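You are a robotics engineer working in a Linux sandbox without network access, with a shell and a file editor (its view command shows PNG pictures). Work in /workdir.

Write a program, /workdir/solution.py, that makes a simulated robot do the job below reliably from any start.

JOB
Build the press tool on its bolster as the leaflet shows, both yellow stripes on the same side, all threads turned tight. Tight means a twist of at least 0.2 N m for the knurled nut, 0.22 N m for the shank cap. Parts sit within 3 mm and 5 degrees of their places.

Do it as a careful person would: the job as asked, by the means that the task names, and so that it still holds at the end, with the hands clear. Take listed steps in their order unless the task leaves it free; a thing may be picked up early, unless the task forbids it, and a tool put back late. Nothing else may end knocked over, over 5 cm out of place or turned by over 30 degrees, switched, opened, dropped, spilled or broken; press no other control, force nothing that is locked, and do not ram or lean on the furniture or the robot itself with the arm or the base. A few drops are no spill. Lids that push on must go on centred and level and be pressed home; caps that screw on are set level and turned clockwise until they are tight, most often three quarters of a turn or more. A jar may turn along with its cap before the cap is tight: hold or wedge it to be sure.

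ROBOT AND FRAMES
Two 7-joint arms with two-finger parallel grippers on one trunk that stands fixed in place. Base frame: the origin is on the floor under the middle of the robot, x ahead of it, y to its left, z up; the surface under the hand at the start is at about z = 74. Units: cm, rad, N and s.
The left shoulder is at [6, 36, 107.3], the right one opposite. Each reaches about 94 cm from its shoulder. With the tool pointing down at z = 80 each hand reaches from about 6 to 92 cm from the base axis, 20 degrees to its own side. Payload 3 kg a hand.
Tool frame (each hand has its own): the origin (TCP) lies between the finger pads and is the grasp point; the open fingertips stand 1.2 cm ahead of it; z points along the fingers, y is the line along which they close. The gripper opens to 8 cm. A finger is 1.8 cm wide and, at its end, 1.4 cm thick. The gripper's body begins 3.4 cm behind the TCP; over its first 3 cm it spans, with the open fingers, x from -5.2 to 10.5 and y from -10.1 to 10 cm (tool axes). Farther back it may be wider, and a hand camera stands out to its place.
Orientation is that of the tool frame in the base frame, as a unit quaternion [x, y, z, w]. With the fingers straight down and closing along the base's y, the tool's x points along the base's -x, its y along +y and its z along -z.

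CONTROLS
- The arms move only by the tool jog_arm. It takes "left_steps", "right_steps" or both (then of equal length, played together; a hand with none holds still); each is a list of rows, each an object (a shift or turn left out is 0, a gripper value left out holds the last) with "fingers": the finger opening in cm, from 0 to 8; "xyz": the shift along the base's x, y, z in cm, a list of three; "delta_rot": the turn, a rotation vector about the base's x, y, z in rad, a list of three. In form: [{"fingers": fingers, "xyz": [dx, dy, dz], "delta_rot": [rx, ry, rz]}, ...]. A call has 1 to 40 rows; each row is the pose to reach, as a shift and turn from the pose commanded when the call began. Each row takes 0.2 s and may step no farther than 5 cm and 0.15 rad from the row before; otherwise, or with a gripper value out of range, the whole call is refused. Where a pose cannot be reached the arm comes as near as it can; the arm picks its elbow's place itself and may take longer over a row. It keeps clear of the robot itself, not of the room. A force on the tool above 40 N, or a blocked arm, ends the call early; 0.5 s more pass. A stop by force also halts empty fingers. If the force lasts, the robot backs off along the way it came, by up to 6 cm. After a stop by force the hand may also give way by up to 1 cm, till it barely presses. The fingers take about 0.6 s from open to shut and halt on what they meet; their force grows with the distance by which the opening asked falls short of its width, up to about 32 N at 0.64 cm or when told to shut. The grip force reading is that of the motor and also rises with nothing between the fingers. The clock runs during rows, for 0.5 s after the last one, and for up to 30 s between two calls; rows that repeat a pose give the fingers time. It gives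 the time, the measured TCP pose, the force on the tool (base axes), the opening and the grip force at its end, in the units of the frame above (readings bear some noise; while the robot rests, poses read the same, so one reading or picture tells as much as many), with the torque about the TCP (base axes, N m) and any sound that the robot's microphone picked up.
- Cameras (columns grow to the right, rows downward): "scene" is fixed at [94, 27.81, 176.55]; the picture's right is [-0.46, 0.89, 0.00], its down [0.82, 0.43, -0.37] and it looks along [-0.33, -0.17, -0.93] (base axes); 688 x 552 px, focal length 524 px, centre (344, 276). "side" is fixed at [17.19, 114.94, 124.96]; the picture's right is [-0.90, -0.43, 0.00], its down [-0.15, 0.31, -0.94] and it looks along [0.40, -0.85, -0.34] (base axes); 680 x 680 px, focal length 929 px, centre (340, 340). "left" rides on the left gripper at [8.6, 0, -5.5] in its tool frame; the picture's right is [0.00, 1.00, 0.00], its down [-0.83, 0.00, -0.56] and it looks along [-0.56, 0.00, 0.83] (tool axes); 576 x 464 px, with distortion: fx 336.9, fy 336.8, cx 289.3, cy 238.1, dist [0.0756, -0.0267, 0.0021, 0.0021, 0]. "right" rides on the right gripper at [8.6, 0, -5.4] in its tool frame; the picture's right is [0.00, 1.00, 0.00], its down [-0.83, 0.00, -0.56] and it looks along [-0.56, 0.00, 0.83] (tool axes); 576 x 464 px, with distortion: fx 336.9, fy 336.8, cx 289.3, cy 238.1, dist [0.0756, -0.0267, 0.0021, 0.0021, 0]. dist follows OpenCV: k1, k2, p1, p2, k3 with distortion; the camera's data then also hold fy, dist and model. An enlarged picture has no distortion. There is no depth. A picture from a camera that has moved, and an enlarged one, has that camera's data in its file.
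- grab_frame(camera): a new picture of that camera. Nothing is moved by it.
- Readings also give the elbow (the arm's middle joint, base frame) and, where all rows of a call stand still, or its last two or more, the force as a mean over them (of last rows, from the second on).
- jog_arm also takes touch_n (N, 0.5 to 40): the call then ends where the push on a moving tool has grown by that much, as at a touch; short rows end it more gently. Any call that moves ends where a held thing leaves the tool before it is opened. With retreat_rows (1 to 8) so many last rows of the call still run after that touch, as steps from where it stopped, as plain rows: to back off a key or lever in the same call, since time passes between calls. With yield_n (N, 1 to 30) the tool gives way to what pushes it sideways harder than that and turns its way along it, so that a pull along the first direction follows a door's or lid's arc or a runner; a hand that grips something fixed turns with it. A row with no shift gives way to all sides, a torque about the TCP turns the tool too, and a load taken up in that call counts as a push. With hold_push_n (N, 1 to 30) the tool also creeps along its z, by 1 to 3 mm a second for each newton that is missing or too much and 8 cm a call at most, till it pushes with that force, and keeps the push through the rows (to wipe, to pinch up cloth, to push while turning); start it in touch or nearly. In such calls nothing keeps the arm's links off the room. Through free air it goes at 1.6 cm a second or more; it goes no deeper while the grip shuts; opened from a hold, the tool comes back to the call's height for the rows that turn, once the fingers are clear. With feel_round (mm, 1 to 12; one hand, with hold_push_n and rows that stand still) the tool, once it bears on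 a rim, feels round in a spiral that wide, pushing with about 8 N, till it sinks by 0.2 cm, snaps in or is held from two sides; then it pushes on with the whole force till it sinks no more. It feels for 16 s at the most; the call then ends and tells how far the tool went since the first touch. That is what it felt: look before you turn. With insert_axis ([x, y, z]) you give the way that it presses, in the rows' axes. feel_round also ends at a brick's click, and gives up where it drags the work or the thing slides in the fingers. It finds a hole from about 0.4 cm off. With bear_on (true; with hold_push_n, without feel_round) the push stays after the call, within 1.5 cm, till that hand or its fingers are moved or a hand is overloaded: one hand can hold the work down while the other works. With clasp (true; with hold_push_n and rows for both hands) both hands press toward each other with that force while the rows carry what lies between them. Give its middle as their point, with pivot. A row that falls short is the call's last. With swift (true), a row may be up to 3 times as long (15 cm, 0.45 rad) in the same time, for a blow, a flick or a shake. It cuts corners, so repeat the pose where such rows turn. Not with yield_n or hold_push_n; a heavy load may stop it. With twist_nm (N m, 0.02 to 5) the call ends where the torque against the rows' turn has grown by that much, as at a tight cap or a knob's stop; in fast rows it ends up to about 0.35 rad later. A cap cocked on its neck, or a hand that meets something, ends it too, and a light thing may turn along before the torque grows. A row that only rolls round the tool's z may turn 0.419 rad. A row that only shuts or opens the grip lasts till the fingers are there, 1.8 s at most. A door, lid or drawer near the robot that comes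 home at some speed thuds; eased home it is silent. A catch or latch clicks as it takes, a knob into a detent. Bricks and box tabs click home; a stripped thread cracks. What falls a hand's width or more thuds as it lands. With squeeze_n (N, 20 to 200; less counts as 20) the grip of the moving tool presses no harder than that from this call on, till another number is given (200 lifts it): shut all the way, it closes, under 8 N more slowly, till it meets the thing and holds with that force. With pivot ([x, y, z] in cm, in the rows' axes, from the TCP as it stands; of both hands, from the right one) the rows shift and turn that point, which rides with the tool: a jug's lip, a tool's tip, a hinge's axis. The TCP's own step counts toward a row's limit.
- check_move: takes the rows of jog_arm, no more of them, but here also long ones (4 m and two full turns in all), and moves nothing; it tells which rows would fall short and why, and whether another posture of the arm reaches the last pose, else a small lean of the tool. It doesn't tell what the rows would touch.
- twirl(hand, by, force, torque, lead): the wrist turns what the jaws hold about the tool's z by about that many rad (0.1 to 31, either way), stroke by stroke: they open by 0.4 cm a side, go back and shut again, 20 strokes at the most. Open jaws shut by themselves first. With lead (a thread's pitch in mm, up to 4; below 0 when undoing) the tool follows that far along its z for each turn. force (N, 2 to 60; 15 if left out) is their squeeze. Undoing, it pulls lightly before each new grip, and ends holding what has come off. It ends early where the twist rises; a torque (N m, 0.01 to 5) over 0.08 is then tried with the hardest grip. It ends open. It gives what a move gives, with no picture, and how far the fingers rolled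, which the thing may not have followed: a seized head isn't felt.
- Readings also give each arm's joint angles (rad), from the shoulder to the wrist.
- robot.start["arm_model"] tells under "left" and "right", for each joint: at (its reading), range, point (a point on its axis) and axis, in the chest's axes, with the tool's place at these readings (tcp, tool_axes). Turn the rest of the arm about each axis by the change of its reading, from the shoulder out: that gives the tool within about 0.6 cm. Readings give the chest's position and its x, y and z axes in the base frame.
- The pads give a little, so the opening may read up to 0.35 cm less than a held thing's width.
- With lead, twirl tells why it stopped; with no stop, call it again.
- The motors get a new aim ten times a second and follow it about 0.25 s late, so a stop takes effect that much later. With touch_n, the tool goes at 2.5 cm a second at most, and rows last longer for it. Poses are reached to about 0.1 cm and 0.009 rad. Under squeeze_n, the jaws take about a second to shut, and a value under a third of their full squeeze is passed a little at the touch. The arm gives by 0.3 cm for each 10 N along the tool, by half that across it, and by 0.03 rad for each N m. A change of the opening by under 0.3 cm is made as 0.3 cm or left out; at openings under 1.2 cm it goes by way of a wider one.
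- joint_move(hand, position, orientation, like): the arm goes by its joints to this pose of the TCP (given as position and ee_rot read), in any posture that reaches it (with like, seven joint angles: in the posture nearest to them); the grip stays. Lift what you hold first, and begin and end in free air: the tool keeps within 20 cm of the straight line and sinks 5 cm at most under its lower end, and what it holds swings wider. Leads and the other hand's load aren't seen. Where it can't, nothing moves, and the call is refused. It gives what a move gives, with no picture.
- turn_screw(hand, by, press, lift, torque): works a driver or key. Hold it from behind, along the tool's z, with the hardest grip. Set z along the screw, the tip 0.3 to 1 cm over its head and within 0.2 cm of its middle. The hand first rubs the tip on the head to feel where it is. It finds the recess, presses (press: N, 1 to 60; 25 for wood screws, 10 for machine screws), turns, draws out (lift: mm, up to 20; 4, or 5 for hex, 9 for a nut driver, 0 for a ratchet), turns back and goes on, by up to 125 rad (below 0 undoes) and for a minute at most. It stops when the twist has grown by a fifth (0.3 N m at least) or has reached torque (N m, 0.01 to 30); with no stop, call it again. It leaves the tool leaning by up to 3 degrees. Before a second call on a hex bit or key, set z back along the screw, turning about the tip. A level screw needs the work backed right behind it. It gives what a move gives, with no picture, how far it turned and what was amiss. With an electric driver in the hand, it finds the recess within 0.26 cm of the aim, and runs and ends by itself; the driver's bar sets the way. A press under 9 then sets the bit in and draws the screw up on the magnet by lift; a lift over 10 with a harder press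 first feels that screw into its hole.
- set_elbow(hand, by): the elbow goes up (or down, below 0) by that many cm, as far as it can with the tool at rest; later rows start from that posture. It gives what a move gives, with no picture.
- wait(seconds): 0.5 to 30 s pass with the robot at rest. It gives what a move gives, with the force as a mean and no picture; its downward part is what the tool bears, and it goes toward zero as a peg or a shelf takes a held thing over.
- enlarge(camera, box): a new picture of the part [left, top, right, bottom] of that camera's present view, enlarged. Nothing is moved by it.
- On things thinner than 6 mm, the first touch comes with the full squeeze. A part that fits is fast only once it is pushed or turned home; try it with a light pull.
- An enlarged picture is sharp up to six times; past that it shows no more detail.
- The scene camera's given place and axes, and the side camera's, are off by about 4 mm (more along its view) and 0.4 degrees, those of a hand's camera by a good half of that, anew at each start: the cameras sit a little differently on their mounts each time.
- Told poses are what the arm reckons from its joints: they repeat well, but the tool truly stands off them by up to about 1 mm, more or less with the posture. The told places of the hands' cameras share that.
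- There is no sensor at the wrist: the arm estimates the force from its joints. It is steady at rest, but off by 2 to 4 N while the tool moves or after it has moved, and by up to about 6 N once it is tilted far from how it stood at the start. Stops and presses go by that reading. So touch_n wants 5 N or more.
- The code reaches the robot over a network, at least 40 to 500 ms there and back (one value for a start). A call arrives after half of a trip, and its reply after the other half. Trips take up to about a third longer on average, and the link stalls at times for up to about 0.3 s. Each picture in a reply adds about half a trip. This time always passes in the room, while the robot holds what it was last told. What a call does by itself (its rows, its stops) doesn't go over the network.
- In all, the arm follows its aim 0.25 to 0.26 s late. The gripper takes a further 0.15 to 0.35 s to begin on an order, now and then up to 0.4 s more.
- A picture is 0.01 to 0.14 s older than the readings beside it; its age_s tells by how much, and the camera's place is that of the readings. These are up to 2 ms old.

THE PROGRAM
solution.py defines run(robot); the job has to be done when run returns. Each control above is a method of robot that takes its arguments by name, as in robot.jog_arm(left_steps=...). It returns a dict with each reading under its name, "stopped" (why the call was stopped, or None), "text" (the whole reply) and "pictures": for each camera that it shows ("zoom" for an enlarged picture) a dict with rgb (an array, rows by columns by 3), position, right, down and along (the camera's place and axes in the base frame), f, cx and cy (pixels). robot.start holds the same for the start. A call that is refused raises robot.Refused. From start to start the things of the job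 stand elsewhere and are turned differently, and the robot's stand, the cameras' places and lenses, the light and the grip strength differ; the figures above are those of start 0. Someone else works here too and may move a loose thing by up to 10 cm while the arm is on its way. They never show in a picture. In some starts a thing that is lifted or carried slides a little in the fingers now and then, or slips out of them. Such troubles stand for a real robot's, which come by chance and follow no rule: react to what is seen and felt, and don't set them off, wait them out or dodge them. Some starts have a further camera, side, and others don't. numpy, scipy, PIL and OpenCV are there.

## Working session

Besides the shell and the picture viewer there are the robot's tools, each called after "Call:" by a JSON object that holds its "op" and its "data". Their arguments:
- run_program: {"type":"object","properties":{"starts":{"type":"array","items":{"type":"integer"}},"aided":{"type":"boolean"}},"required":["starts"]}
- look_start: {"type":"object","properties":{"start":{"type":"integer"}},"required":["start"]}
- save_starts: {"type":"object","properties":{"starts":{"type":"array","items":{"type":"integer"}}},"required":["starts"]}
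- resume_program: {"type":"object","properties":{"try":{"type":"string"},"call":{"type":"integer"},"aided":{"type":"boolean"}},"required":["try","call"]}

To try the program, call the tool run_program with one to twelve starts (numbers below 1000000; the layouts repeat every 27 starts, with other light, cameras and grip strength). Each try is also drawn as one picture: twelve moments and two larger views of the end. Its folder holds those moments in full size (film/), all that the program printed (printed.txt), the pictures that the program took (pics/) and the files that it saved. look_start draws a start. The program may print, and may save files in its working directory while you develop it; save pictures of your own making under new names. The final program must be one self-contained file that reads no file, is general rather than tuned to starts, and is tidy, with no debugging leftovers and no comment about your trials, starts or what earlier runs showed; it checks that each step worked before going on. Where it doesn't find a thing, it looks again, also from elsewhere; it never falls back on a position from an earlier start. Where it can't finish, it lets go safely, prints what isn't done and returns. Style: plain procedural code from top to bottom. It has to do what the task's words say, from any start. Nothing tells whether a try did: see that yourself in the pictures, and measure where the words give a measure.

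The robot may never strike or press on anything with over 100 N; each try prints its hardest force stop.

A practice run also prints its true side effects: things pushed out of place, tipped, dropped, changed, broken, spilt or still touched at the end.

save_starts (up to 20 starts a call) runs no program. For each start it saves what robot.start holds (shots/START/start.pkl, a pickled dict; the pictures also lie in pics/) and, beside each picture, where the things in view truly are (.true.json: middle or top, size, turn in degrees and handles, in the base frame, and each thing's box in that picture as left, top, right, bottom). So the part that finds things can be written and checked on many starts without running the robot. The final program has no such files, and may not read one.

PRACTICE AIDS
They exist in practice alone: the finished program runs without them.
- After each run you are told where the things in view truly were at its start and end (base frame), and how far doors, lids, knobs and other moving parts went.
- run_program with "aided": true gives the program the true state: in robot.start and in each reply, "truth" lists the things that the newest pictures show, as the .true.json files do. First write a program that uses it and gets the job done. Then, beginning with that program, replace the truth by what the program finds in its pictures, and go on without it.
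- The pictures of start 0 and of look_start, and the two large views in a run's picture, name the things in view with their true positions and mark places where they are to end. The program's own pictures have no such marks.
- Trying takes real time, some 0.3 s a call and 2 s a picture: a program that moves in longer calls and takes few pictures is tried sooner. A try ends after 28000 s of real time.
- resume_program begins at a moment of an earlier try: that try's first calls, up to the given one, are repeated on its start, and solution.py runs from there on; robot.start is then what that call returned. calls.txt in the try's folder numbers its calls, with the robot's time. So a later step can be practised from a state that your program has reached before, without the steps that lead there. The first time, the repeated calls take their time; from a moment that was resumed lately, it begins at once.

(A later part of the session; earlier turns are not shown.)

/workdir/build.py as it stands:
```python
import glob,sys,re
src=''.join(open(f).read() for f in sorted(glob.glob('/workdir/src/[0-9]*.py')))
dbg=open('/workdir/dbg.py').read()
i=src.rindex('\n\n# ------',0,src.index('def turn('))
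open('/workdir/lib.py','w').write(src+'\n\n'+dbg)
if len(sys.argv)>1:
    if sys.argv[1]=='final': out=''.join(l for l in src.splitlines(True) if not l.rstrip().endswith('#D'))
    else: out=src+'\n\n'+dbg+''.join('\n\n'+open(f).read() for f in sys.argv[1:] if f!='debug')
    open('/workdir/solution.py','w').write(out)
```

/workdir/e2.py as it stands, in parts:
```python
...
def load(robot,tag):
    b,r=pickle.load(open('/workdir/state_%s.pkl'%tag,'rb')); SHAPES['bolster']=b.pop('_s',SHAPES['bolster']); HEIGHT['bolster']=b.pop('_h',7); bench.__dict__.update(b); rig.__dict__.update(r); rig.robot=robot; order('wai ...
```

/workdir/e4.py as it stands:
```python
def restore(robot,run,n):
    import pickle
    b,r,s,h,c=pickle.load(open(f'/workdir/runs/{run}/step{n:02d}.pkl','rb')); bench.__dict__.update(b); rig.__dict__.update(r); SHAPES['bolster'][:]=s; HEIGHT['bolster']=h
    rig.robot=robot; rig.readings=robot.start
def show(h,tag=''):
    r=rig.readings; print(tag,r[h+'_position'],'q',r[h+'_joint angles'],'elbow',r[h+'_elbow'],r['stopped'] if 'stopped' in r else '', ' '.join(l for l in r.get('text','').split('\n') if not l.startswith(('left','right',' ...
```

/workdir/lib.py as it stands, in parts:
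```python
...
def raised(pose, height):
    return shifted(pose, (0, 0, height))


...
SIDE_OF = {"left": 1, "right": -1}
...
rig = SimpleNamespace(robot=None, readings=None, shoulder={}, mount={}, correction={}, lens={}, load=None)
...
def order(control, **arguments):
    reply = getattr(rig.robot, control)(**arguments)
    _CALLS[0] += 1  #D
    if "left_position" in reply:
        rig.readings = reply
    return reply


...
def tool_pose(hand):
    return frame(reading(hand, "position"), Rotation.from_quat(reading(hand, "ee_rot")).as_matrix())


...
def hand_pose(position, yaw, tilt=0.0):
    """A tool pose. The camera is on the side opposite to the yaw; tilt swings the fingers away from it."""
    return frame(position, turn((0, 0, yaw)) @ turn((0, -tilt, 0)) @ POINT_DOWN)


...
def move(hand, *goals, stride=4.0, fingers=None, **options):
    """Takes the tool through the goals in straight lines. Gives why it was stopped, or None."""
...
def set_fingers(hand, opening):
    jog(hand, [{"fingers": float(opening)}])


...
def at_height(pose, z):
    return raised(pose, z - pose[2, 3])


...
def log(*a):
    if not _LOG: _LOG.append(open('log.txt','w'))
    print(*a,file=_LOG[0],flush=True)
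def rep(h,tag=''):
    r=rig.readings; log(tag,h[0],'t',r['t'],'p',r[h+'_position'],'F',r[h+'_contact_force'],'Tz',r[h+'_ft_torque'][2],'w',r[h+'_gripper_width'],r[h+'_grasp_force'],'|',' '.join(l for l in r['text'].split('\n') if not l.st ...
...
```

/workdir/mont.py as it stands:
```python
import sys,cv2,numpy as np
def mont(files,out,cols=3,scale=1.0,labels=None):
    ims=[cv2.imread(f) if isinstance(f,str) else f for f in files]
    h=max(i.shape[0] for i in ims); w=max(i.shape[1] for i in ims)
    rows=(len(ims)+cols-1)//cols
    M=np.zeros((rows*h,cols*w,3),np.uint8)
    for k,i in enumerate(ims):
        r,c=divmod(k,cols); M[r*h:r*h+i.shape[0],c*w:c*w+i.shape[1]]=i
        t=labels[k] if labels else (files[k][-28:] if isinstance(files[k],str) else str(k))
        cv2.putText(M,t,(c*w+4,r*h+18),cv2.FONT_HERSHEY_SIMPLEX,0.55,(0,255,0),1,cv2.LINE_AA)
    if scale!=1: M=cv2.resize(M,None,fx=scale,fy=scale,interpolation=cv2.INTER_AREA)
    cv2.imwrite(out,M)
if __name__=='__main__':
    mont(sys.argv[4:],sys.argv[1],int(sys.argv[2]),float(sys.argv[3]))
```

Call:
{"op": "resume_program", "data": {"try": "029_start95", "call": 674, "aided": true}}

```text
start 95: the program ran to its end; ended at 1209 s after 7 calls; force stops 0; side effects: pt cap is still touched; picture: runs/030_start95/film.png
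truly, at the start (base frame, cm): die set bolster middle [75.2, 6.9, 77.5], turned 56.0 degrees; guide pillar middle [85.0, 41.8, 80.5], turned -91.0 degrees; dowel pin middle [84.9, 33.0, 77.1], turned -91.0 degrees; strip guide middle [56.1, 10.1, 74.4], turned -85.0 degrees; urethane spring middle [58.1, -15.6, 76.5], turned -104.0 degrees; guide pillar middle [84.9, 37.3, 80.5], turned -91.0 degrees; dowel pin middle [84.8, 29.4, 77.1], turned -91.0 degrees; strip guide middle [74.6, 39.4, 74.4], turned 3.0 degrees; urethane spring middle [83.1, -17.2, 76.5], turned -115.0 degrees; die plate middle [71.7, 25.5, 74.7], turned -71.0 degrees; stripper plate middle [74.4, -9.1, 74.5], turned -180.0 degrees; punch plate middle [92.4, -25.4, 75.4], turned -174.0 degrees; small die button middle [55.2, 25.6, 74.7], turned 40.0 degrees; thin punch middle [84.8, 25.8, 78.7], turned -91.0 degrees; large die button middle [54.5, 21.2, 74.7], turned -63.0 degrees; thick punch middle [84.8, 21.8, 78.7], turned -91.0 degrees
truly, at the end (base frame, cm): die set bolster middle [75.3, 6.9, 77.5], turned 57.0 degrees; guide pillar middle [79.0, 12.6, 80.5], turned -114.0 degrees; dowel pin middle [75.1, 3.7, 77.1], turned -61.0 degrees; strip guide middle [73.8, 4.6, 78.2], turned 57.0 degrees; urethane spring middle [71.5, 1.2, 80.3], turned -87.0 degrees; guide pillar middle [71.5, 1.2, 80.5], turned -112.0 degrees; dowel pin middle [78.1, 8.2, 77.1], turned -73.0 degrees; strip guide middle [76.8, 9.1, 78.2], turned 57.0 degrees; urethane spring middle [79.0, 12.5, 80.3], turned -38.0 degrees; die plate middle [75.3, 6.8, 77.1], turned 57.0 degrees; stripper plate middle [75.3, 6.9, 79.1], turned 57.0 degrees; punch plate middle [75.3, 6.8, 84.2], turned 57.0 degrees; small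 die button middle [76.2, 6.2, 77.1], turned -23.0 degrees; thin punch middle [76.2, 6.2, 82.7], turned -85.0 degrees; large die button middle [74.5, 7.3, 77.1], turned -126.0 degrees; thick punch middle [74.5, 7.3, 82.7], turned -106.0 degrees
start [79.94, -36.82, 94.02] q [2.332, -1.023, -2.039, 1.464, -0.866, 1.038, -0.323] elbow [31.3, -51.78, 120.61] None 
right hand would fall short: row 10, 11 (row 10: joint 1 at its end (1 is at the shoulder); short by 3.8 cm and 0.0 rad; another posture of the arm reaches the last pose)
m0 [78.66, -24.94, 94.14] q [2.487, -0.984, -2.058, 1.513, -0.885, 1.0, -0.112] elbow [32.99, -47.51, 121.6] None 
m3 [77.4, -13.11, 94.32] q [2.688, -1.005, -2.07, 1.454, -0.922, 1.009, 0.063] elbow [35.1, -42.11, 120.89] None 
m6 [76.1, -1.37, 94.52] q [2.854, -1.419, -1.623, 1.227, -1.466, 1.375, 0.291] elbow [38.3, -37.01, 111.69] None 
m9 [76.01, -1.06, 94.41] q [2.859, -1.454, -1.583, 1.223, -1.513, 1.403, 0.293] elbow [38.39, -36.81, 110.92] None 
elbow [76.0, -1.06, 94.42] q [2.859, -1.436, -1.604, 1.225, -1.489, 1.388, 0.291] elbow [38.41, -36.79, 111.3] None 
again [76.01, -1.07, 94.41] q [2.859, -1.436, -1.604, 1.225, -1.491, 1.388, 0.291] elbow [38.41, -36.79, 111.3] None
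```

```bash
cd /workdir && cat > t_q.py <<'E'
import pickle,glob,sys,numpy as np
import lib
np.set_printoptions(precision=2,suppress=True,linewidth=200)
for r in sys.argv[1:]:
    print('#',r); last={}
    for f in sorted(glob.glob(f'runs/{r}/n*.pkl')):
        d=pickle.load(open(f,'rb')); R=d['readings']
        for h in ('left','right'):
            parked=R[h+'_position'][0]<40; q=np.array(R[h+'_joint angles'])
            if last.get(h)!=parked:
                print(f[-8:-4],h[0],'park' if parked else 'work',q[:5],np.array(R[h+'_elbow']).round(0))
            last[h]=parked
E
python3 t_q.py 029_start95 029_start84 | grep " r \|#"
```

```text
# 029_start95
n001 r park [-0.35 -0.42 -0.36  2.62 -0.18] [ -0. -37. 139.]
n053 r work [ 0.24  0.94  0.2   1.04 -0.09] [ 35. -27. 119.]
n060 r park [-0.02 -0.5  -0.69  2.61 -0.39] [ -4. -41. 138.]
n068 r work [ 0.72  0.28 -0.68  2.31  0.86] [ 21. -30. 136.]
n073 r park [ 0.29 -0.68 -0.96  2.59 -0.64] [ -8. -47. 135.]
n097 r work [ 0.64  1.02 -0.51  1.13 -0.14] [ 33. -21. 118.]
n108 r park [ 0.37 -0.76 -1.03  2.57 -0.7 ] [ -9. -49. 133.]
n129 r work [ 2.35 -1.06 -2.09  1.49 -0.9 ] [ 32. -52. 119.]
n133 r park [ 0.65 -1.19 -1.17  2.53 -1.03] [-12. -59. 122.]
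n134 r work [ 2.24 -1.36 -1.75  1.45 -1.29] [ 32. -56. 112.]
n138 r park [ 0.63 -1.16 -1.16  2.53 -1.02] [-12. -58. 123.]
n139 r work [ 2.25 -1.34 -1.77  1.45 -1.27] [ 32. -55. 113.]
n141 r park [ 0.62 -1.15 -1.16  2.53 -1.01] [-12. -58. 123.]
n142 r work [ 2.52 -1.39 -1.83  1.   -1.23] [ 36. -48. 111.]
n146 r park [ 0.66 -1.22 -1.17  2.52 -1.05] [-12. -60. 121.]
n147 r work [ 2.52 -1.43 -1.76  0.99 -1.27] [ 36. -48. 110.]
# 029_start84
n001 r work [ 0.28  0.66  0.23  1.46 -0.16] [ 30. -27. 127.]
n002 r park [-0.4  -0.42 -0.32  2.62 -0.15] [ -0. -36. 139.]
n020 r work [ 0.48  0.53  0.29  1.81 -0.2 ] [ 25. -23. 131.]
n027 r park [-0.21 -0.45 -0.5   2.62 -0.27] [ -2. -38. 139.]
n031 r work [ 0.67  0.47  0.05  1.87 -0.04] [ 23. -22. 132.]
n054 r park [-0.54 -0.4  -0.17  2.62 -0.08] [  1. -35. 140.]
n061 r work [ 0.07  0.64  0.26  1.62 -0.19] [ 31. -32. 128.]
n088 r park [-0.57 -0.4  -0.14  2.62 -0.07] [  1. -34. 140.]
n102 r work [-0.05  0.33  0.21  2.12 -0.1 ] [ 24. -35. 135.]
n123 r park [-0.35 -0.42 -0.36  2.62 -0.18] [ -1. -37. 139.]
n137 r work [-0.    0.22 -0.18  2.26  0.07] [ 21. -37. 136.]
```

```bash
cd /workdir && cat > e5.py <<'E'
def run(robot):
    if robot.start['t']>1000:
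        restore(robot,'029_start95',17); h='right'; show(h,'start')
        rest = hand_pose((36, 62 * SIDE_OF[h], 102), 0.7 * SIDE_OF[h])
        move(h,rest); show(h,'parked')
        order('joint_move',hand=h,position=rest[:3,3].tolist(),orientation=Rotation.from_matrix(rest[:3,:3]).as_quat().tolist(),like=[-0.7,-0.4,0,2.6,0,0.1,0.8]); show(h,'jm'); print(rig.readings['t'])
        goal=hand_pose((75.18,6.82,94.5),0.6426,0.2094)
        for i in range(3):
            move(h,goal); show(h,'goal'); move(h,rest); show(h,'parked')
        order('set_elbow',hand=h,by=15); show(h,'elbow')
        move(h,goal); show(h,'goal')
    else:
        restore(robot,'029_start89',2); h='left'
        set_fingers(h,5.6-.7); rep(h,'grip'); print(rig.readings['left_grasp_force'],rig.readings['left_gripper_width'])
        for i in range(8):
            s=move(h,raised(tool_pose(h),.6),stride=.6); show(h,'up'); print(rig.readings['left_grasp_force'],rig.readings['left_gripper_width'])
            if s: break
        order('grab_frame',camera='left'); order('wait',seconds=1); order('grab_frame',camera='left')
E
python3 build.py e4.py e5.py; sed -n '163,171p' runs/029_start89/calls.txt
```

```text
163 270.7 s jog_arm
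164 276.2 s jog_arm
165 276.4 s enlarge
166 278.8 s jog_arm
167 280.6 s jog_arm
168 282.6 s jog_arm
169 284.5 s jog_arm
170 285.9 s jog_arm
171 290.4 s jog_arm
```

Call:
{"op": "resume_program", "data": {"try": "029_start95", "call": 674, "aided": true}}

```text
start 95: the program ran to its end; ended at 1242 s after 10 calls; force stops 0; side effects: pt cap is still touched; picture: runs/031_start95/film.png
truly, at the start (base frame, cm): die set bolster middle [75.2, 6.9, 77.5], turned 56.0 degrees; guide pillar middle [85.0, 41.8, 80.5], turned -91.0 degrees; dowel pin middle [84.9, 33.0, 77.1], turned -91.0 degrees; strip guide middle [56.1, 10.1, 74.4], turned -85.0 degrees; urethane spring middle [58.1, -15.6, 76.5], turned -104.0 degrees; guide pillar middle [84.9, 37.3, 80.5], turned -91.0 degrees; dowel pin middle [84.8, 29.4, 77.1], turned -91.0 degrees; strip guide middle [74.6, 39.4, 74.4], turned 3.0 degrees; urethane spring middle [83.1, -17.2, 76.5], turned -115.0 degrees; die plate middle [71.7, 25.5, 74.7], turned -71.0 degrees; stripper plate middle [74.4, -9.1, 74.5], turned -180.0 degrees; punch plate middle [92.4, -25.4, 75.4], turned -174.0 degrees; small die button middle [55.2, 25.6, 74.7], turned 40.0 degrees; thin punch middle [84.8, 25.8, 78.7], turned -91.0 degrees; large die button middle [54.5, 21.2, 74.7], turned -63.0 degrees; thick punch middle [84.8, 21.8, 78.7], turned -91.0 degrees
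truly, at the end (base frame, cm): die set bolster middle [75.3, 6.9, 77.5], turned 57.0 degrees; strip guide middle [73.8, 4.6, 78.2], turned 57.0 degrees; urethane spring middle [71.5, 1.2, 80.3], turned -87.0 degrees; guide pillar middle [71.5, 1.2, 80.5], turned -112.0 degrees; strip guide middle [76.8, 9.1, 78.2], turned 57.0 degrees; die plate middle [75.3, 6.8, 77.1], turned 57.0 degrees; stripper plate middle [75.3, 6.9, 79.1], turned 57.0 degrees; punch plate middle [75.3, 6.8, 84.2], turned 57.0 degrees; thin punch middle [76.2, 6.2, 82.7], turned -85.0 degrees; large die button middle [74.5, 7.3, 77.1], turned -126.0 degrees; thick punch middle [74.5, 7.3, 82.7], turned -106.0 degrees; knurled nut middle [73.3, 4.9, 80.4], turned 69.0 degrees; knurled nut middle [76.2, 9.4, 80.4], turned 67.0 degrees; shank cap middle [75.1, 6.7, 92.7], turned 167.0 degrees; leaflet middle [104.0, 6.8, 87.3], turned -94.0 degrees; pin stand middle [84.9, 31.9, 75.3], turned -91.0 degrees
start [79.94, -36.82, 94.02] q [2.332, -1.023, -2.039, 1.464, -0.866, 1.038, -0.323] elbow [31.3, -51.78, 120.61] None 
parked [35.98, -61.97, 101.99] q [0.353, -0.749, -1.012, 2.583, -0.7, 1.122, 0.539] elbow [-8.79, -48.9, 133.39] None 
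jm [35.97, -62.01, 101.98] q [-0.586, -0.398, -0.127, 2.623, -0.065, 0.916, 0.038] elbow [1.51, -34.31, 139.61] None 
1205.3
goal [75.19, 6.81, 94.49] q [0.353, 0.93, 0.332, 1.065, -0.284, 0.976, 0.019] elbow [33.19, -23.12, 119.9] None 
parked [36.14, -61.94, 102.05] q [-0.562, -0.396, -0.147, 2.62, -0.072, 0.918, 0.042] elbow [1.41, -34.48, 139.61] None 
goal [75.11, 6.91, 94.48] q [0.347, 0.93, 0.344, 1.068, -0.302, 0.979, 0.037] elbow [33.21, -23.19, 120.0] None 
parked [35.99, -62.06, 102.04] q [-0.583, -0.4, -0.129, 2.625, -0.07, 0.909, 0.042] elbow [1.42, -34.3, 139.61] None 
goal [75.26, 6.8, 94.49] q [0.344, 0.944, 0.351, 1.044, -0.305, 0.998, 0.024] elbow [33.41, -23.12, 119.61] None 
parked [35.91, -62.02, 101.98] q [-0.621, -0.401, -0.096, 2.63, -0.047, 0.906, 0.023] elbow [1.7, -33.88, 139.59] None 
elbow [35.96, -62.03, 101.96] q [-0.62, -0.4, -0.094, 2.628, -0.047, 0.906, 0.023] elbow [1.7, -33.88, 139.59] None 
goal [75.17, 6.71, 94.59] q [0.339, 0.932, 0.358, 1.065, -0.316, 0.99, 0.035] elbow [33.28, -23.31, 119.91] None
```

Call:
{"op": "resume_program", "data": {"try": "029_start89", "call": 167, "aided": true}}

```text
start 89: the program ran to its end; ended at 292 s after 12 calls; force stops 0; side effects: pt die is still touched; picture: runs/032_start89/film.png
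truly, at the start (base frame, cm): die set bolster middle [71.2, -3.3, 77.5], turned -60.0 degrees; guide pillar middle [79.8, 32.7, 80.5], turned -97.0 degrees; dowel pin middle [78.7, 23.9, 77.1], turned -97.0 degrees; strip guide middle [91.8, 25.6, 74.4], turned 133.0 degrees; urethane spring middle [48.7, -15.6, 76.5], turned 75.0 degrees; guide pillar middle [79.3, 28.2, 80.5], turned -97.0 degrees; dowel pin middle [78.3, 20.4, 77.1], turned -97.0 degrees; strip guide middle [57.6, 22.2, 74.4], turned -50.0 degrees; urethane spring middle [63.3, -18.6, 76.5], turned -165.0 degrees; die plate middle [67.4, 15.9, 74.7], turned -82.0 degrees; stripper plate middle [68.2, -49.2, 74.5], turned 171.0 degrees; punch plate middle [78.7, -35.8, 75.4], turned -91.0 degrees; small die button middle [84.0, 2.5, 74.7], turned 85.0 degrees; thin punch middle [77.9, 16.8, 78.7], turned -97.0 degrees; large die button middle [52.9, 27.6, 74.7], turned -90.0 degrees; thick punch middle [77.4, 12.8, 78.7], turned -97.0 degrees
truly, at the end (base frame, cm): die set bolster middle [71.2, -3.3, 77.5], turned -60.0 degrees; guide pillar middle [79.8, 32.7, 80.5], turned -97.0 degrees; dowel pin middle [71.2, -6.4, 77.1], turned -130.0 degrees; strip guide middle [91.8, 25.6, 74.4], turned 133.0 degrees; urethane spring middle [48.7, -15.6, 76.5], turned 75.0 degrees; guide pillar middle [79.3, 28.2, 80.5], turned -97.0 degrees; dowel pin middle [68.5, -1.8, 77.1], turned 71.0 degrees; strip guide middle [57.6, 22.2, 74.4], turned -50.0 degrees; urethane spring middle [63.3, -18.6, 76.5], turned -165.0 degrees; die plate middle [59.4, 12.4, 79.5], turned -91.0 degrees; stripper plate middle [68.2, -49.2, 74.5], turned 171.0 degrees; punch plate middle [78.7, -35.8, 75.4], turned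 -91.0 degrees; small die button middle [84.0, 2.5, 74.7], turned 85.0 degrees; thin punch middle [77.9, 16.8, 78.7], turned -97.0 degrees; large die button middle [52.9, 27.6, 74.7], turned -90.0 degrees; thick punch middle [77.4, 12.8, 78.7], turned -97.0 degrees
27.9 5.59
up [59.49, 12.46, 75.86] q [0.588, 0.653, -0.159, 2.049, 0.213, 0.45, -1.326] elbow [28.13, 22.8, 127.5] None 
27.9 5.59
up [59.47, 12.48, 76.57] q [0.592, 0.635, -0.162, 2.056, 0.208, 0.461, -1.323] elbow [27.78, 23.01, 127.89] None 
28.3 5.59
up [59.49, 12.36, 77.26] q [0.595, 0.62, -0.166, 2.059, 0.202, 0.471, -1.318] elbow [27.4, 23.1, 128.31] None 
27.7 5.59
up [59.45, 12.45, 77.83] q [0.595, 0.604, -0.168, 2.066, 0.197, 0.482, -1.316] elbow [27.2, 23.32, 128.7] None 
28.1 5.59
up [59.45, 12.5, 78.36] q [0.597, 0.592, -0.171, 2.07, 0.194, 0.489, -1.312] elbow [27.01, 23.41, 129.02] None 
28.3 5.59
up [59.47, 12.46, 79.06] q [0.599, 0.576, -0.175, 2.073, 0.188, 0.501, -1.311] elbow [26.58, 23.6, 129.38] None 
28.2 5.59
up [59.48, 12.4, 79.55] q [0.602, 0.565, -0.176, 2.075, 0.185, 0.511, -1.306] elbow [26.4, 23.7, 129.6] None 
27.6 5.59
up [59.45, 12.41, 80.2] q [0.604, 0.55, -0.178, 2.08, 0.18, 0.52, -1.302] elbow [26.09, 23.89, 129.99] None 
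27.9 5.59
```

```bash
cd /workdir && for r in 028_start11 029_start89 029_start98; do echo "# $r"; grep -B1 "left the tool" runs/$r/log.txt | cut -c1-190 | sed 's/the commanded pose is now the measured one//'; done; grep -h "left the tool" runs/0[01]*/printed.txt runs/02[0-7]*/printed.txt 2>/dev/null | cut -c1-200 | head; sed -n '663,672p' runs/028_start11/calls.txt >/dev/null; python3 - <<'E'
import re
for r in ('028_start11','029_start89','029_start98'):
    L=open(f'/workdir/runs/{r}/calls.txt').read().splitlines()
    for l in open(f'/workdir/runs/{r}/log.txt'):
        if 'left the tool' in l:
            c=int(l.split('call ')[-1]); print(r,L[c-3:c+1])
E
```

```text
# 028_start11
gripped thick punch 0.08 l t 1237.6 p [81.52, 5.71, 82.53] F [2.8, -0.3, 0.3] Tz 0.27 w 1.83 29.9 | 
!!!! TROUBLE thick punch stopped in row 6 (left hand): the held thing left the tool;  t 1239.4 call 685
--
gripped cap 0.07 r t 1418.0 p [59.08, -37.04, 78.55] F [-0.5, -0.4, 0.4] Tz 0.1 w 2.46 29.3 | 
!!!! TROUBLE cap stopped in row 7 (right hand): the held thing left the tool;  t 1422.2 call 795
# 029_start89
gripped die plate 0.07 l t 280.6 p [59.4, 12.45, 75.39] F [-0.7, 0.0, 0.7] Tz -0.18 w 5.59 28.3 | 
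!!!! TROUBLE die plate stopped in row 6 (left hand): the held thing left the tool;  t 284.5 call 169
# 029_start98
gripped thick punch 0.12 l t 1211.5 p [82.53, 21.2, 82.54] F [0.2, -0.3, -1.3] Tz -0.09 w 1.85 22.1 | 
!!!! TROUBLE thick punch stopped in row 6 (left hand): the held thing left the tool;  t 1213.2 call 629
lifted r t 308.9 p [58.49, 20.77, 78.29] F [-1.2, 0.8, -1.6] Tz -0.06 w 0.0 22.6 | stopped in row 5 (right hand): the held thing left the tool; the commanded pose is now the measured one
lifted r t 472.8 p [63.15, -24.51, 78.03] F [0.4, -1.2, -0.9] Tz -0.16 w 0.0 24.8 | stopped in row 5 (right hand): the held thing left the tool; the commanded pose is now the measured one
028_start11 ['683 1236.2 s jog_arm', '684 1237.6 s jog_arm', '685 1239.4 s jog_arm', '686 1240.6 s jog_arm']
028_start11 ['793 1418.0 s jog_arm', '794 1420.0 s jog_arm', '795 1422.2 s jog_arm', '796 1424.4 s jog_arm']
029_start89 ['167 280.6 s jog_arm', '168 282.6 s jog_arm', '169 284.5 s jog_arm', '170 285.9 s jog_arm']
029_start98 ['627 1210.2 s jog_arm', '628 1211.5 s jog_arm', '629 1213.2 s jog_arm', '630 1214.7 s jog_arm']
```

```bash
cd /workdir && cat > e5.py <<'E'
def run(robot):
    restore(robot,'029_start89',2); h='left'
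    set_fingers(h,5.6-.7)
    for i in range(16):
        s=move(h,raised(tool_pose(h),1.2),stride=1.2); r=rig.readings; print(r['t'],r['left_position'][2],r['left_grasp_force'],r['left_gripper_width'],r['left_contact_force'],s,[ (t['centre']) for t in r.get('truth',[]) if 'die plate' in t['name']], 'sound' in r['text'] and r['text'][-200:])
        if s or r['left_gripper_width']<5.2: break
    order('grab_frame',camera='left'); order('wait',seconds=1); order('grab_frame',camera='left'); print(rig.readings['text'][-300:])
E
python3 build.py e4.py e5.py
```

```text
(no output)
```

Call:
{"op": "resume_program", "data": {"try": "029_start89", "call": 167, "aided": true}}

```text
start 89: the program ran to its end; ended at 303 s after 20 calls; force stops 0; side effects: pt die is still touched; picture: runs/033_start89/film.png
truly, at the start (base frame, cm): die set bolster middle [71.2, -3.3, 77.5], turned -60.0 degrees; guide pillar middle [79.8, 32.7, 80.5], turned -97.0 degrees; dowel pin middle [78.7, 23.9, 77.1], turned -97.0 degrees; strip guide middle [91.8, 25.6, 74.4], turned 133.0 degrees; urethane spring middle [48.7, -15.6, 76.5], turned 75.0 degrees; guide pillar middle [79.3, 28.2, 80.5], turned -97.0 degrees; dowel pin middle [78.3, 20.4, 77.1], turned -97.0 degrees; strip guide middle [57.6, 22.2, 74.4], turned -50.0 degrees; urethane spring middle [63.3, -18.6, 76.5], turned -165.0 degrees; die plate middle [67.4, 15.9, 74.7], turned -82.0 degrees; stripper plate middle [68.2, -49.2, 74.5], turned 171.0 degrees; punch plate middle [78.7, -35.8, 75.4], turned -91.0 degrees; small die button middle [84.0, 2.5, 74.7], turned 85.0 degrees; thin punch middle [77.9, 16.8, 78.7], turned -97.0 degrees; large die button middle [52.9, 27.6, 74.7],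 turned -90.0 degrees; thick punch middle [77.4, 12.8, 78.7], turned -97.0 degrees
truly, at the end (base frame, cm): die set bolster middle [71.2, -3.3, 77.5], turned -60.0 degrees; guide pillar middle [79.8, 32.7, 80.5], turned -97.0 degrees; dowel pin middle [71.2, -6.4, 77.1], turned -130.0 degrees; strip guide middle [91.8, 25.6, 74.4], turned 133.0 degrees; urethane spring middle [48.7, -15.6, 76.5], turned 75.0 degrees; guide pillar middle [79.3, 28.2, 80.5], turned -97.0 degrees; dowel pin middle [68.5, -1.8, 77.1], turned 71.0 degrees; strip guide middle [57.6, 22.2, 74.4], turned -50.0 degrees; urethane spring middle [63.3, -18.6, 76.5], turned -165.0 degrees; die plate middle [59.4, 12.4, 93.9], turned -91.0 degrees; stripper plate middle [68.2, -49.2, 74.5], turned 171.0 degrees; punch plate middle [78.7, -35.8, 75.4], turned -91.0 degrees; small die button middle [84.0, 2.5, 74.7], turned 85.0 degrees; thin punch middle [77.9, 16.8, 78.7], turned -97.0 degrees; large die button middle [52.9, 27.6, 74.7], turned -90.0 degrees; thick punch middle [77.4, 12.8, 78.7], turned -97.0 degrees
282.7 76.59 27.9 5.59 [-0.3, -0.7, -2.3] None [[59.4, 12.4, 75.9]] False
283.9 77.82 28.3 5.59 [-0.5, -0.1, -3.4] None [[59.4, 12.5, 77.1]] False
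285.1 78.98 27.7 5.59 [-0.5, -0.1, -1.9] None [[59.4, 12.5, 78.3]] False
286.2 80.19 28.1 5.59 [0.0, -0.2, -2.8] None [[59.4, 12.4, 79.5]] False
287.4 81.37 28.3 5.59 [-1.3, -0.2, -3.1] None [[59.4, 12.4, 80.7]] False
288.5 82.6 28.2 5.59 [-0.1, -0.3, -1.9] None [[59.4, 12.4, 81.9]] False
289.7 83.79 27.6 5.59 [0.0, -0.3, -2.3] None [[59.4, 12.5, 83.1]] False
290.9 85.0 28.6 5.59 [-0.3, 0.1, -2.1] None [[59.4, 12.5, 84.3]] False
292.0 86.22 27.8 5.59 [-0.9, -0.1, -2.4] None [[59.5, 12.4, 85.5]] False
293.2 87.45 28.2 5.59 [-0.7, -0.9, -2.8] None [[59.5, 12.4, 86.8]] False
294.4 88.61 28.1 5.59 [-1.0, -0.9, -2.6] None [[59.5, 12.4, 87.9]] False
295.5 89.8 27.8 5.59 [-0.6, 0.4, -0.9] None [[59.5, 12.5, 89.1]] False
296.7 91.01 28.0 5.59 [0.6, 0.0, -2.3] None [[59.4, 12.4, 90.3]] False
297.8 92.24 28.4 5.59 [-1.6, 0.0, -2.1] None [[59.5, 12.4, 91.5]] False
299.0 93.47 27.8 5.59 [-0.7, 0.3, -4.1] None [[59.4, 12.4, 92.8]] False
300.1 94.6 28.1 5.59 [-0.1, -1.3, -1.9] None [[59.4, 12.4, 93.9]] False
ight_ft_torque: [0.09, -0.06, 0.03]
right_gripper_width: 7.97
right_grasp_force: 0.0
right_joint angles: [-0.412, -0.415, -0.298, 2.623, -0.154, 0.92, 0.11]
right_elbow: [-0.11, -36.01, 139.4]
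chest position: [0.03, -0.0, 107.31]
chest axes: [[1.0, 0.0, -0.0001], [0.0, 1.0, 0.0], [0.0001, 0.0, 1.0]]
```

```bash
cd /workdir && cat > e5.py <<'E'
def run(robot):
    restore(robot,'029_start89',2); h='left'
    def p(s):
        r=rig.readings; print(r['t'],r['left_position'][2],r['left_grasp_force'],r['left_gripper_width'],r['left_contact_force'],s,[ (t['centre']) for t in r.get('truth',[]) if 'die plate' in t['name']],' '.join(l for l in r['text'].split('\n') if not l.startswith(('left','right','chest','t:')))[:300])
    p(move(h,raised(tool_pose(h),3.5),stride=.6,fingers=4.9))
    p(move(h,at_height(tool_pose(h),90.5),stride=2.0))
    order('wait',seconds=1); order('grab_frame',camera='left'); p('')
E
python3 build.py e4.py e5.py
```

```text
(no output)
```

Call:
{"op": "resume_program", "data": {"try": "029_start89", "call": 167, "aided": true}}

```text
start 89: the program ran to its end; ended at 287 s after 4 calls; force stops 0; side effects: pt die is still touched; picture: runs/034_start89/film.png
truly, at the start (base frame, cm): die set bolster middle [71.2, -3.3, 77.5], turned -60.0 degrees; guide pillar middle [79.8, 32.7, 80.5], turned -97.0 degrees; dowel pin middle [78.7, 23.9, 77.1], turned -97.0 degrees; strip guide middle [91.8, 25.6, 74.4], turned 133.0 degrees; urethane spring middle [48.7, -15.6, 76.5], turned 75.0 degrees; guide pillar middle [79.3, 28.2, 80.5], turned -97.0 degrees; dowel pin middle [78.3, 20.4, 77.1], turned -97.0 degrees; strip guide middle [57.6, 22.2, 74.4], turned -50.0 degrees; urethane spring middle [63.3, -18.6, 76.5], turned -165.0 degrees; die plate middle [67.4, 15.9, 74.7], turned -82.0 degrees; stripper plate middle [68.2, -49.2, 74.5], turned 171.0 degrees; punch plate middle [78.7, -35.8, 75.4],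 turned -91.0 degrees; small die button middle [84.0, 2.5, 74.7], turned 85.0 degrees; thin punch middle [77.9, 16.8, 78.7], turned -97.0 degrees; large die button middle [52.9, 27.6, 74.7], turned -90.0 degrees; thick punch middle [77.4, 12.8, 78.7], turned -97.0 degrees
truly, at the end (base frame, cm): die set bolster middle [71.2, -3.3, 77.5], turned -60.0 degrees; guide pillar middle [79.8, 32.7, 80.5], turned -97.0 degrees; dowel pin middle [71.2, -6.4, 77.1], turned -130.0 degrees; strip guide middle [91.8, 25.6, 74.4], turned 133.0 degrees; urethane spring middle [48.7, -15.6, 76.5], turned 75.0 degrees; guide pillar middle [79.3, 28.2, 80.5], turned -97.0 degrees; dowel pin middle [68.5, -1.8, 77.1], turned 71.0 degrees; strip guide middle [57.6, 22.2, 74.4], turned -50.0 degrees; urethane spring middle [63.3, -18.6, 76.5], turned -165.0 degrees; die plate middle [59.4, 12.4, 89.8], turned -91.0 degrees; stripper plate middle [68.2, -49.2, 74.5], turned 171.0 degrees; punch plate middle [78.7, -35.8, 75.4], turned -91.0 degrees; small die button middle [84.0, 2.5, 74.7], turned 85.0 degrees; thin punch middle [77.9, 16.8, 78.7], turned -97.0 degrees; large die button middle [52.9, 27.6, 74.7], turned -90.0 degrees; thick punch middle [77.4, 12.8, 78.7], turned -97.0 degrees
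282.6 78.91 28.2 5.59 [-0.6, -0.2, -2.1] None [[59.4, 12.4, 78.2]] 
284.5 90.57 27.9 5.59 [-1.0, 0.0, -3.3] None [[59.4, 12.4, 89.9]] 
286.3 90.52 28.3 5.59 [-0.9, 0.1, -3.1]  [[59.4, 12.4, 89.8]]
```

```bash
cd /workdir && sed -i 's/,fingers=4.9//; s/at_height(tool_pose(h),90.5)/at_height(tool_pose(h),73.91+12.2+1.33+.5+2.5)/' e5.py && python3 build.py e4.py e5.py
```

```text
(no output)
```

Call:
{"op": "resume_program", "data": {"try": "029_start89", "call": 167, "aided": true}}

```text
start 89: the program ran to its end; ended at 287 s after 4 calls; force stops 0; side effects: none; picture: runs/035_start89/film.png
truly, at the start (base frame, cm): die set bolster middle [71.2, -3.3, 77.5], turned -60.0 degrees; guide pillar middle [79.8, 32.7, 80.5], turned -97.0 degrees; dowel pin middle [78.7, 23.9, 77.1], turned -97.0 degrees; strip guide middle [91.8, 25.6, 74.4], turned 133.0 degrees; urethane spring middle [48.7, -15.6, 76.5], turned 75.0 degrees; guide pillar middle [79.3, 28.2, 80.5], turned -97.0 degrees; dowel pin middle [78.3, 20.4, 77.1], turned -97.0 degrees; strip guide middle [57.6, 22.2, 74.4], turned -50.0 degrees; urethane spring middle [63.3, -18.6, 76.5], turned -165.0 degrees; die plate middle [67.4, 15.9, 74.7], turned -82.0 degrees; stripper plate middle [68.2, -49.2, 74.5], turned 171.0 degrees; punch plate middle [78.7, -35.8, 75.4], turned -91.0 degrees; small die button middle [84.0, 2.5, 74.7], turned 85.0 degrees; thin punch middle [77.9, 16.8, 78.7], turned -97.0 degrees; large die button middle [52.9, 27.6, 74.7], turned -90.0 degrees; thick punch middle [77.4, 12.8, 78.7], turned -97.0 degrees
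truly, at the end (base frame, cm): die set bolster middle [71.2, -3.3, 77.5], turned -60.0 degrees; guide pillar middle [79.8, 32.7, 80.5], turned -97.0 degrees; dowel pin middle [71.2, -6.4, 77.1], turned -130.0 degrees; strip guide middle [91.8, 25.6, 74.4], turned 133.0 degrees; urethane spring middle [48.7, -15.6, 76.5], turned 75.0 degrees; guide pillar middle [79.3, 28.2, 80.5], turned -97.0 degrees; dowel pin middle [68.5, -1.8, 77.1], turned 71.0 degrees; strip guide middle [57.6, 22.2, 74.4], turned -50.0 degrees; urethane spring middle [63.3, -18.6, 76.5], turned -165.0 degrees; die plate middle [59.5, 12.4, 74.7], turned -92.0 degrees; stripper plate middle [68.2, -49.2, 74.5], turned 171.0 degrees; punch plate middle [78.7, -35.8, 75.4], turned -91.0 degrees; small die button middle [84.0, 2.5, 74.7], turned 85.0 degrees; thin punch middle [77.9, 16.8, 78.7], turned -97.0 degrees; large die button middle [52.9, 27.6, 74.7], turned -90.0 degrees; thick punch middle [77.4, 12.8, 78.7], turned -97.0 degrees
282.1 78.11 0.6 4.51 [-0.4, 0.4, 1.2] stopped in row 5 (left hand): the held thing left the tool; the commanded pose is now the measured one [[59.5, 12.4, 74.7]] stopped in row 5 (left hand): the held thing left the tool; the commanded pose is now the measured one
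284.5 90.47 21.8 0.0 [0.0, -0.9, 0.6] None [[59.5, 12.4, 74.7]] 
286.2 90.41 21.6 0.0 [-0.1, -0.9, 0.6]  [[59.5, 12.4, 74.7]]
```

```bash
cd /workdir; awk '/==== step 17 /{f=1} f' runs/029_start96/log.txt | grep -v confirm | cut -c1-170 | tail -32; grep -n "40 N\|above\|stopped" runs/029_start96/log.txt | grep -v "TOUCH\|twist\|torque\|^.*down " | cut -c1-260 | head; python3 mont.py v/a.jpg 4 0.55 runs/029_start98/n11{5,6,7,8}.jpg runs/029_start98/n12{0,1,3,4}.jpg runs/029_start98/n0{79,86}.jpg runs/029_start96/n147.jpg runs/029_start95/n099.jpg
```

```text
[142] sight bolster [72.03 18.53 73.96  0.23] d [ 0.08  0.12 -0.02  0.39  0.07  0.01] q 0.79 rt 2900
[143] held cap [ 71.97  18.48  88.57 -19.51] d [-0.01 -0.01  0.05 -0.17  0.09  0.  ] q 0.85 rt 2903
[144] held cap [ 71.98  18.47  88.56 -19.51] d [ 0.   -0.03  0.04 -0.05  0.15 -0.  ] q 0.90 rt 2904
   line up [-0.002 -0.019 -0.002 -0.019]
down l t 1106.9 p [72.03, 18.58, 89.72] F [0.0, 1.1, -1.6] Tz 0.2 w 2.49 29.8 | stops so far: 1, the hardest at 40 N stopped in row 6 (left hand): TOUCH
   push [72.03 18.58 89.72] [0.7 1.4 1.6] short 0.75
   push [72.03 18.57 89.72] [0.1 1.6 3.8] short 0.75
   push [72.03 18.58 89.71] [2.8 0.8 7.5] short 0.74
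   over the seat 0.74
== tighten cap left tilt 0 stroke 3.0
[145] sight bolster [72.09 18.29 74.04  0.38] d [ 0.06 -0.24  0.08 -0.83 -0.08  0.15] q 0.79 rt 2948
   line up [0.07  0.028]
   line up [-0.03   0.038]
spin 2.97 of 2.97 l t 1124.7 p [72.08, 18.29, 89.72] F [-1.2, 1.3, 2.0] Tz 0.17 w 2.48 30.3 | stops so far: 1, the hardest at 40 N
spin -2.97 of -2.97 l t 1127.6 p [72.17, 18.25, 89.69] F [-1.2, -0.5, -0.3] Tz 0.16 w 3.67 0.0 | stops so far: 1, the hardest at 40 N
spin 2.98 of 2.97 l t 1131.2 p [72.04, 18.28, 89.63] F [-4.7, 0.8, 0.3] Tz 0.19 w 2.5 29.7 | stops so far: 1, the hardest at 40 N
spin -2.98 of -2.97 l t 1134.6 p [72.04, 18.2, 89.65] F [-1.5, 0.1, -0.5] Tz 0.26 w 3.7 0.1 | stops so far: 1, the hardest at 40 N
spin 2.98 of 2.97 l t 1137.5 p [72.08, 18.28, 89.58] F [-0.7, 1.8, 1.0] Tz 0.12 w 2.48 29.2 | stops so far: 1, the hardest at 40 N
spin -2.98 of -2.97 l t 1140.5 p [72.11, 18.23, 89.64] F [-1.2, 1.5, 0.6] Tz 0.07 w 3.67 0.1 | stops so far: 1, the hardest at 40 N
spin 2.98 of 2.97 l t 1144.3 p [72.02, 18.26, 89.51] F [-4.7, 2.2, 4.2] Tz 0.22 w 2.48 29.9 | stops so far: 1, the hardest at 40 N
spin -2.98 of -2.97 l t 1147.7 p [72.14, 18.18, 89.53] F [0.8, -0.1, 0.8] Tz 0.04 w 3.67 0.1 | stops so far: 1, the hardest at 40 N
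spin 2.98 of 2.97 l t 1151.8 p [72.07, 18.3, 89.35] F [0.5, 0.7, 1.0] Tz 0.0 w 2.49 30.2 | stops so far: 1, the hardest at 40 N
spin -2.98 of -2.97 l t 1154.6 p [72.06, 18.21, 89.37] F [-1.6, 0.6, -0.2] Tz 0.29 w 3.69 0.0 | stops so far: 1, the hardest at 40 N
spin 2.98 of 2.97 l t 1157.6 p [72.05, 18.29, 89.36] F [-4.9, -0.2, 3.0] Tz 0.02 w 2.45 30.1 | stops so far: 1, the hardest at 40 N
spin -2.98 of -2.97 l t 1161.0 p [72.09, 18.25, 89.35] F [0.6, -0.6, -0.8] Tz 0.04 w 3.75 0.1 | stops so far: 1, the hardest at 40 N
spin 1.14 of 2.97 l t 1162.9 p [72.07, 18.32, 89.32] F [-0.1, -1.1, 0.3] Tz 0.13 w 2.44 30.2 | stops so far: 1, the hardest at 40 N stopped in row 6 (left hand): the torq
spin 0.14 of 2.97 l t 1167.9 p [72.1, 18.41, 89.31] F [-0.6, -0.1, 2.3] Tz 0.18 w 2.44 29.5 | stops so far: 1, the hardest at 40 N stopped in row 3 (left hand): the torqu
spin 1.19 of 1.20 l t 1171.9 p [72.1, 18.29, 89.32] F [-0.7, 1.2, 0.4] Tz 0.38 w 2.48 29.7 | stops so far: 1, the hardest at 40 N
spin -1.20 of -1.20 l t 1173.8 p [72.07, 18.23, 89.23] F [0.7, -0.6, -0.3] Tz 0.06 w 3.69 0.1 | stops so far: 1, the hardest at 40 N
spin 0.01 of 2.97 l t 1175.2 p [72.1, 18.42, 89.21] F [1.2, 0.0, 0.3] Tz 0.23 w 2.44 30.3 | stops so far: 1, the hardest at 40 N stopped in row 3 (left hand): the torque 
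[146] sight bolster [72.   18.38 73.95  1.53] d [-0.09  0.09 -0.09  0.08  0.16  1.15] q 0.74 rt 3294
[147] seated cap [72.   18.38 84.57  1.54] d [ 0.   -0.    0.13  0.06  0.27  0.  ] q 0.87 rt 3296
165:   push stopped l t 287.1 p [71.8, 17.25, 79.07] F [0.2, 0.6, 2.3] Tz 0.15 w 1.32 30.3 | stops so far: 1, the hardest at 40 N stopped in row 1 (left hand): the force on the tool passed its limit at 40 N (the readings are from after the stop); the commanded
189:gripped guide 0.10 l t 323.3 p [62.62, 31.46, 75.26] F [-1.5, 1.3, 1.2] Tz 0.11 w 5.57 29.8 | stops so far: 1, the hardest at 40 N
204:gripped guide 0.08 l t 365.9 p [86.14, 50.52, 75.38] F [0.3, 0.7, 1.2] Tz 0.13 w 5.55 30.1 | stops so far: 1, the hardest at 40 N
213:gripped guide 0.10 l t 397.4 p [54.09, -23.99, 75.37] F [0.9, 1.4, 1.5] Tz 0.11 w 2.17 29.6 | stops so far: 1, the hardest at 40 N
227:gripped stripper 0.06 l t 429.5 p [67.7, -0.76, 75.38] F [-0.9, -0.1, 0.0] Tz 0.16 w 7.59 30.3 | stops so far: 1, the hardest at 40 N
236:gripped stripper 0.06 l t 459.5 p [53.98, 31.99, 75.34] F [-0.3, 0.8, 1.5] Tz 0.1 w 5.59 29.7 | stops so far: 1, the hardest at 40 N
250:gripped nut 0.06 l t 491.5 p [58.77, -12.01, 75.61] F [-0.3, 0.1, 0.7] Tz 0.21 w 2.42 30.6 | stops so far: 1, the hardest at 40 N
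269:spin 2.97 of 2.97 l t 525.2 p [69.27, 19.07, 81.83] F [-4.5, 4.1, 2.2] Tz 0.2 w 2.42 30.0 | stops so far: 1, the hardest at 40 N
270:spin -2.98 of -2.97 l t 528.4 p [69.29, 18.99, 81.86] F [-0.3, 2.1, -0.1] Tz 0.15 w 3.62 0.1 | stops so far: 1, the hardest at 40 N
271:spin 2.98 of 2.97 l t 531.4 p [69.24, 19.07, 81.79] F [-4.5, 3.6, 2.7] Tz 0.11 w 2.4 30.2 | stops so far: 1, the hardest at 40 N
```

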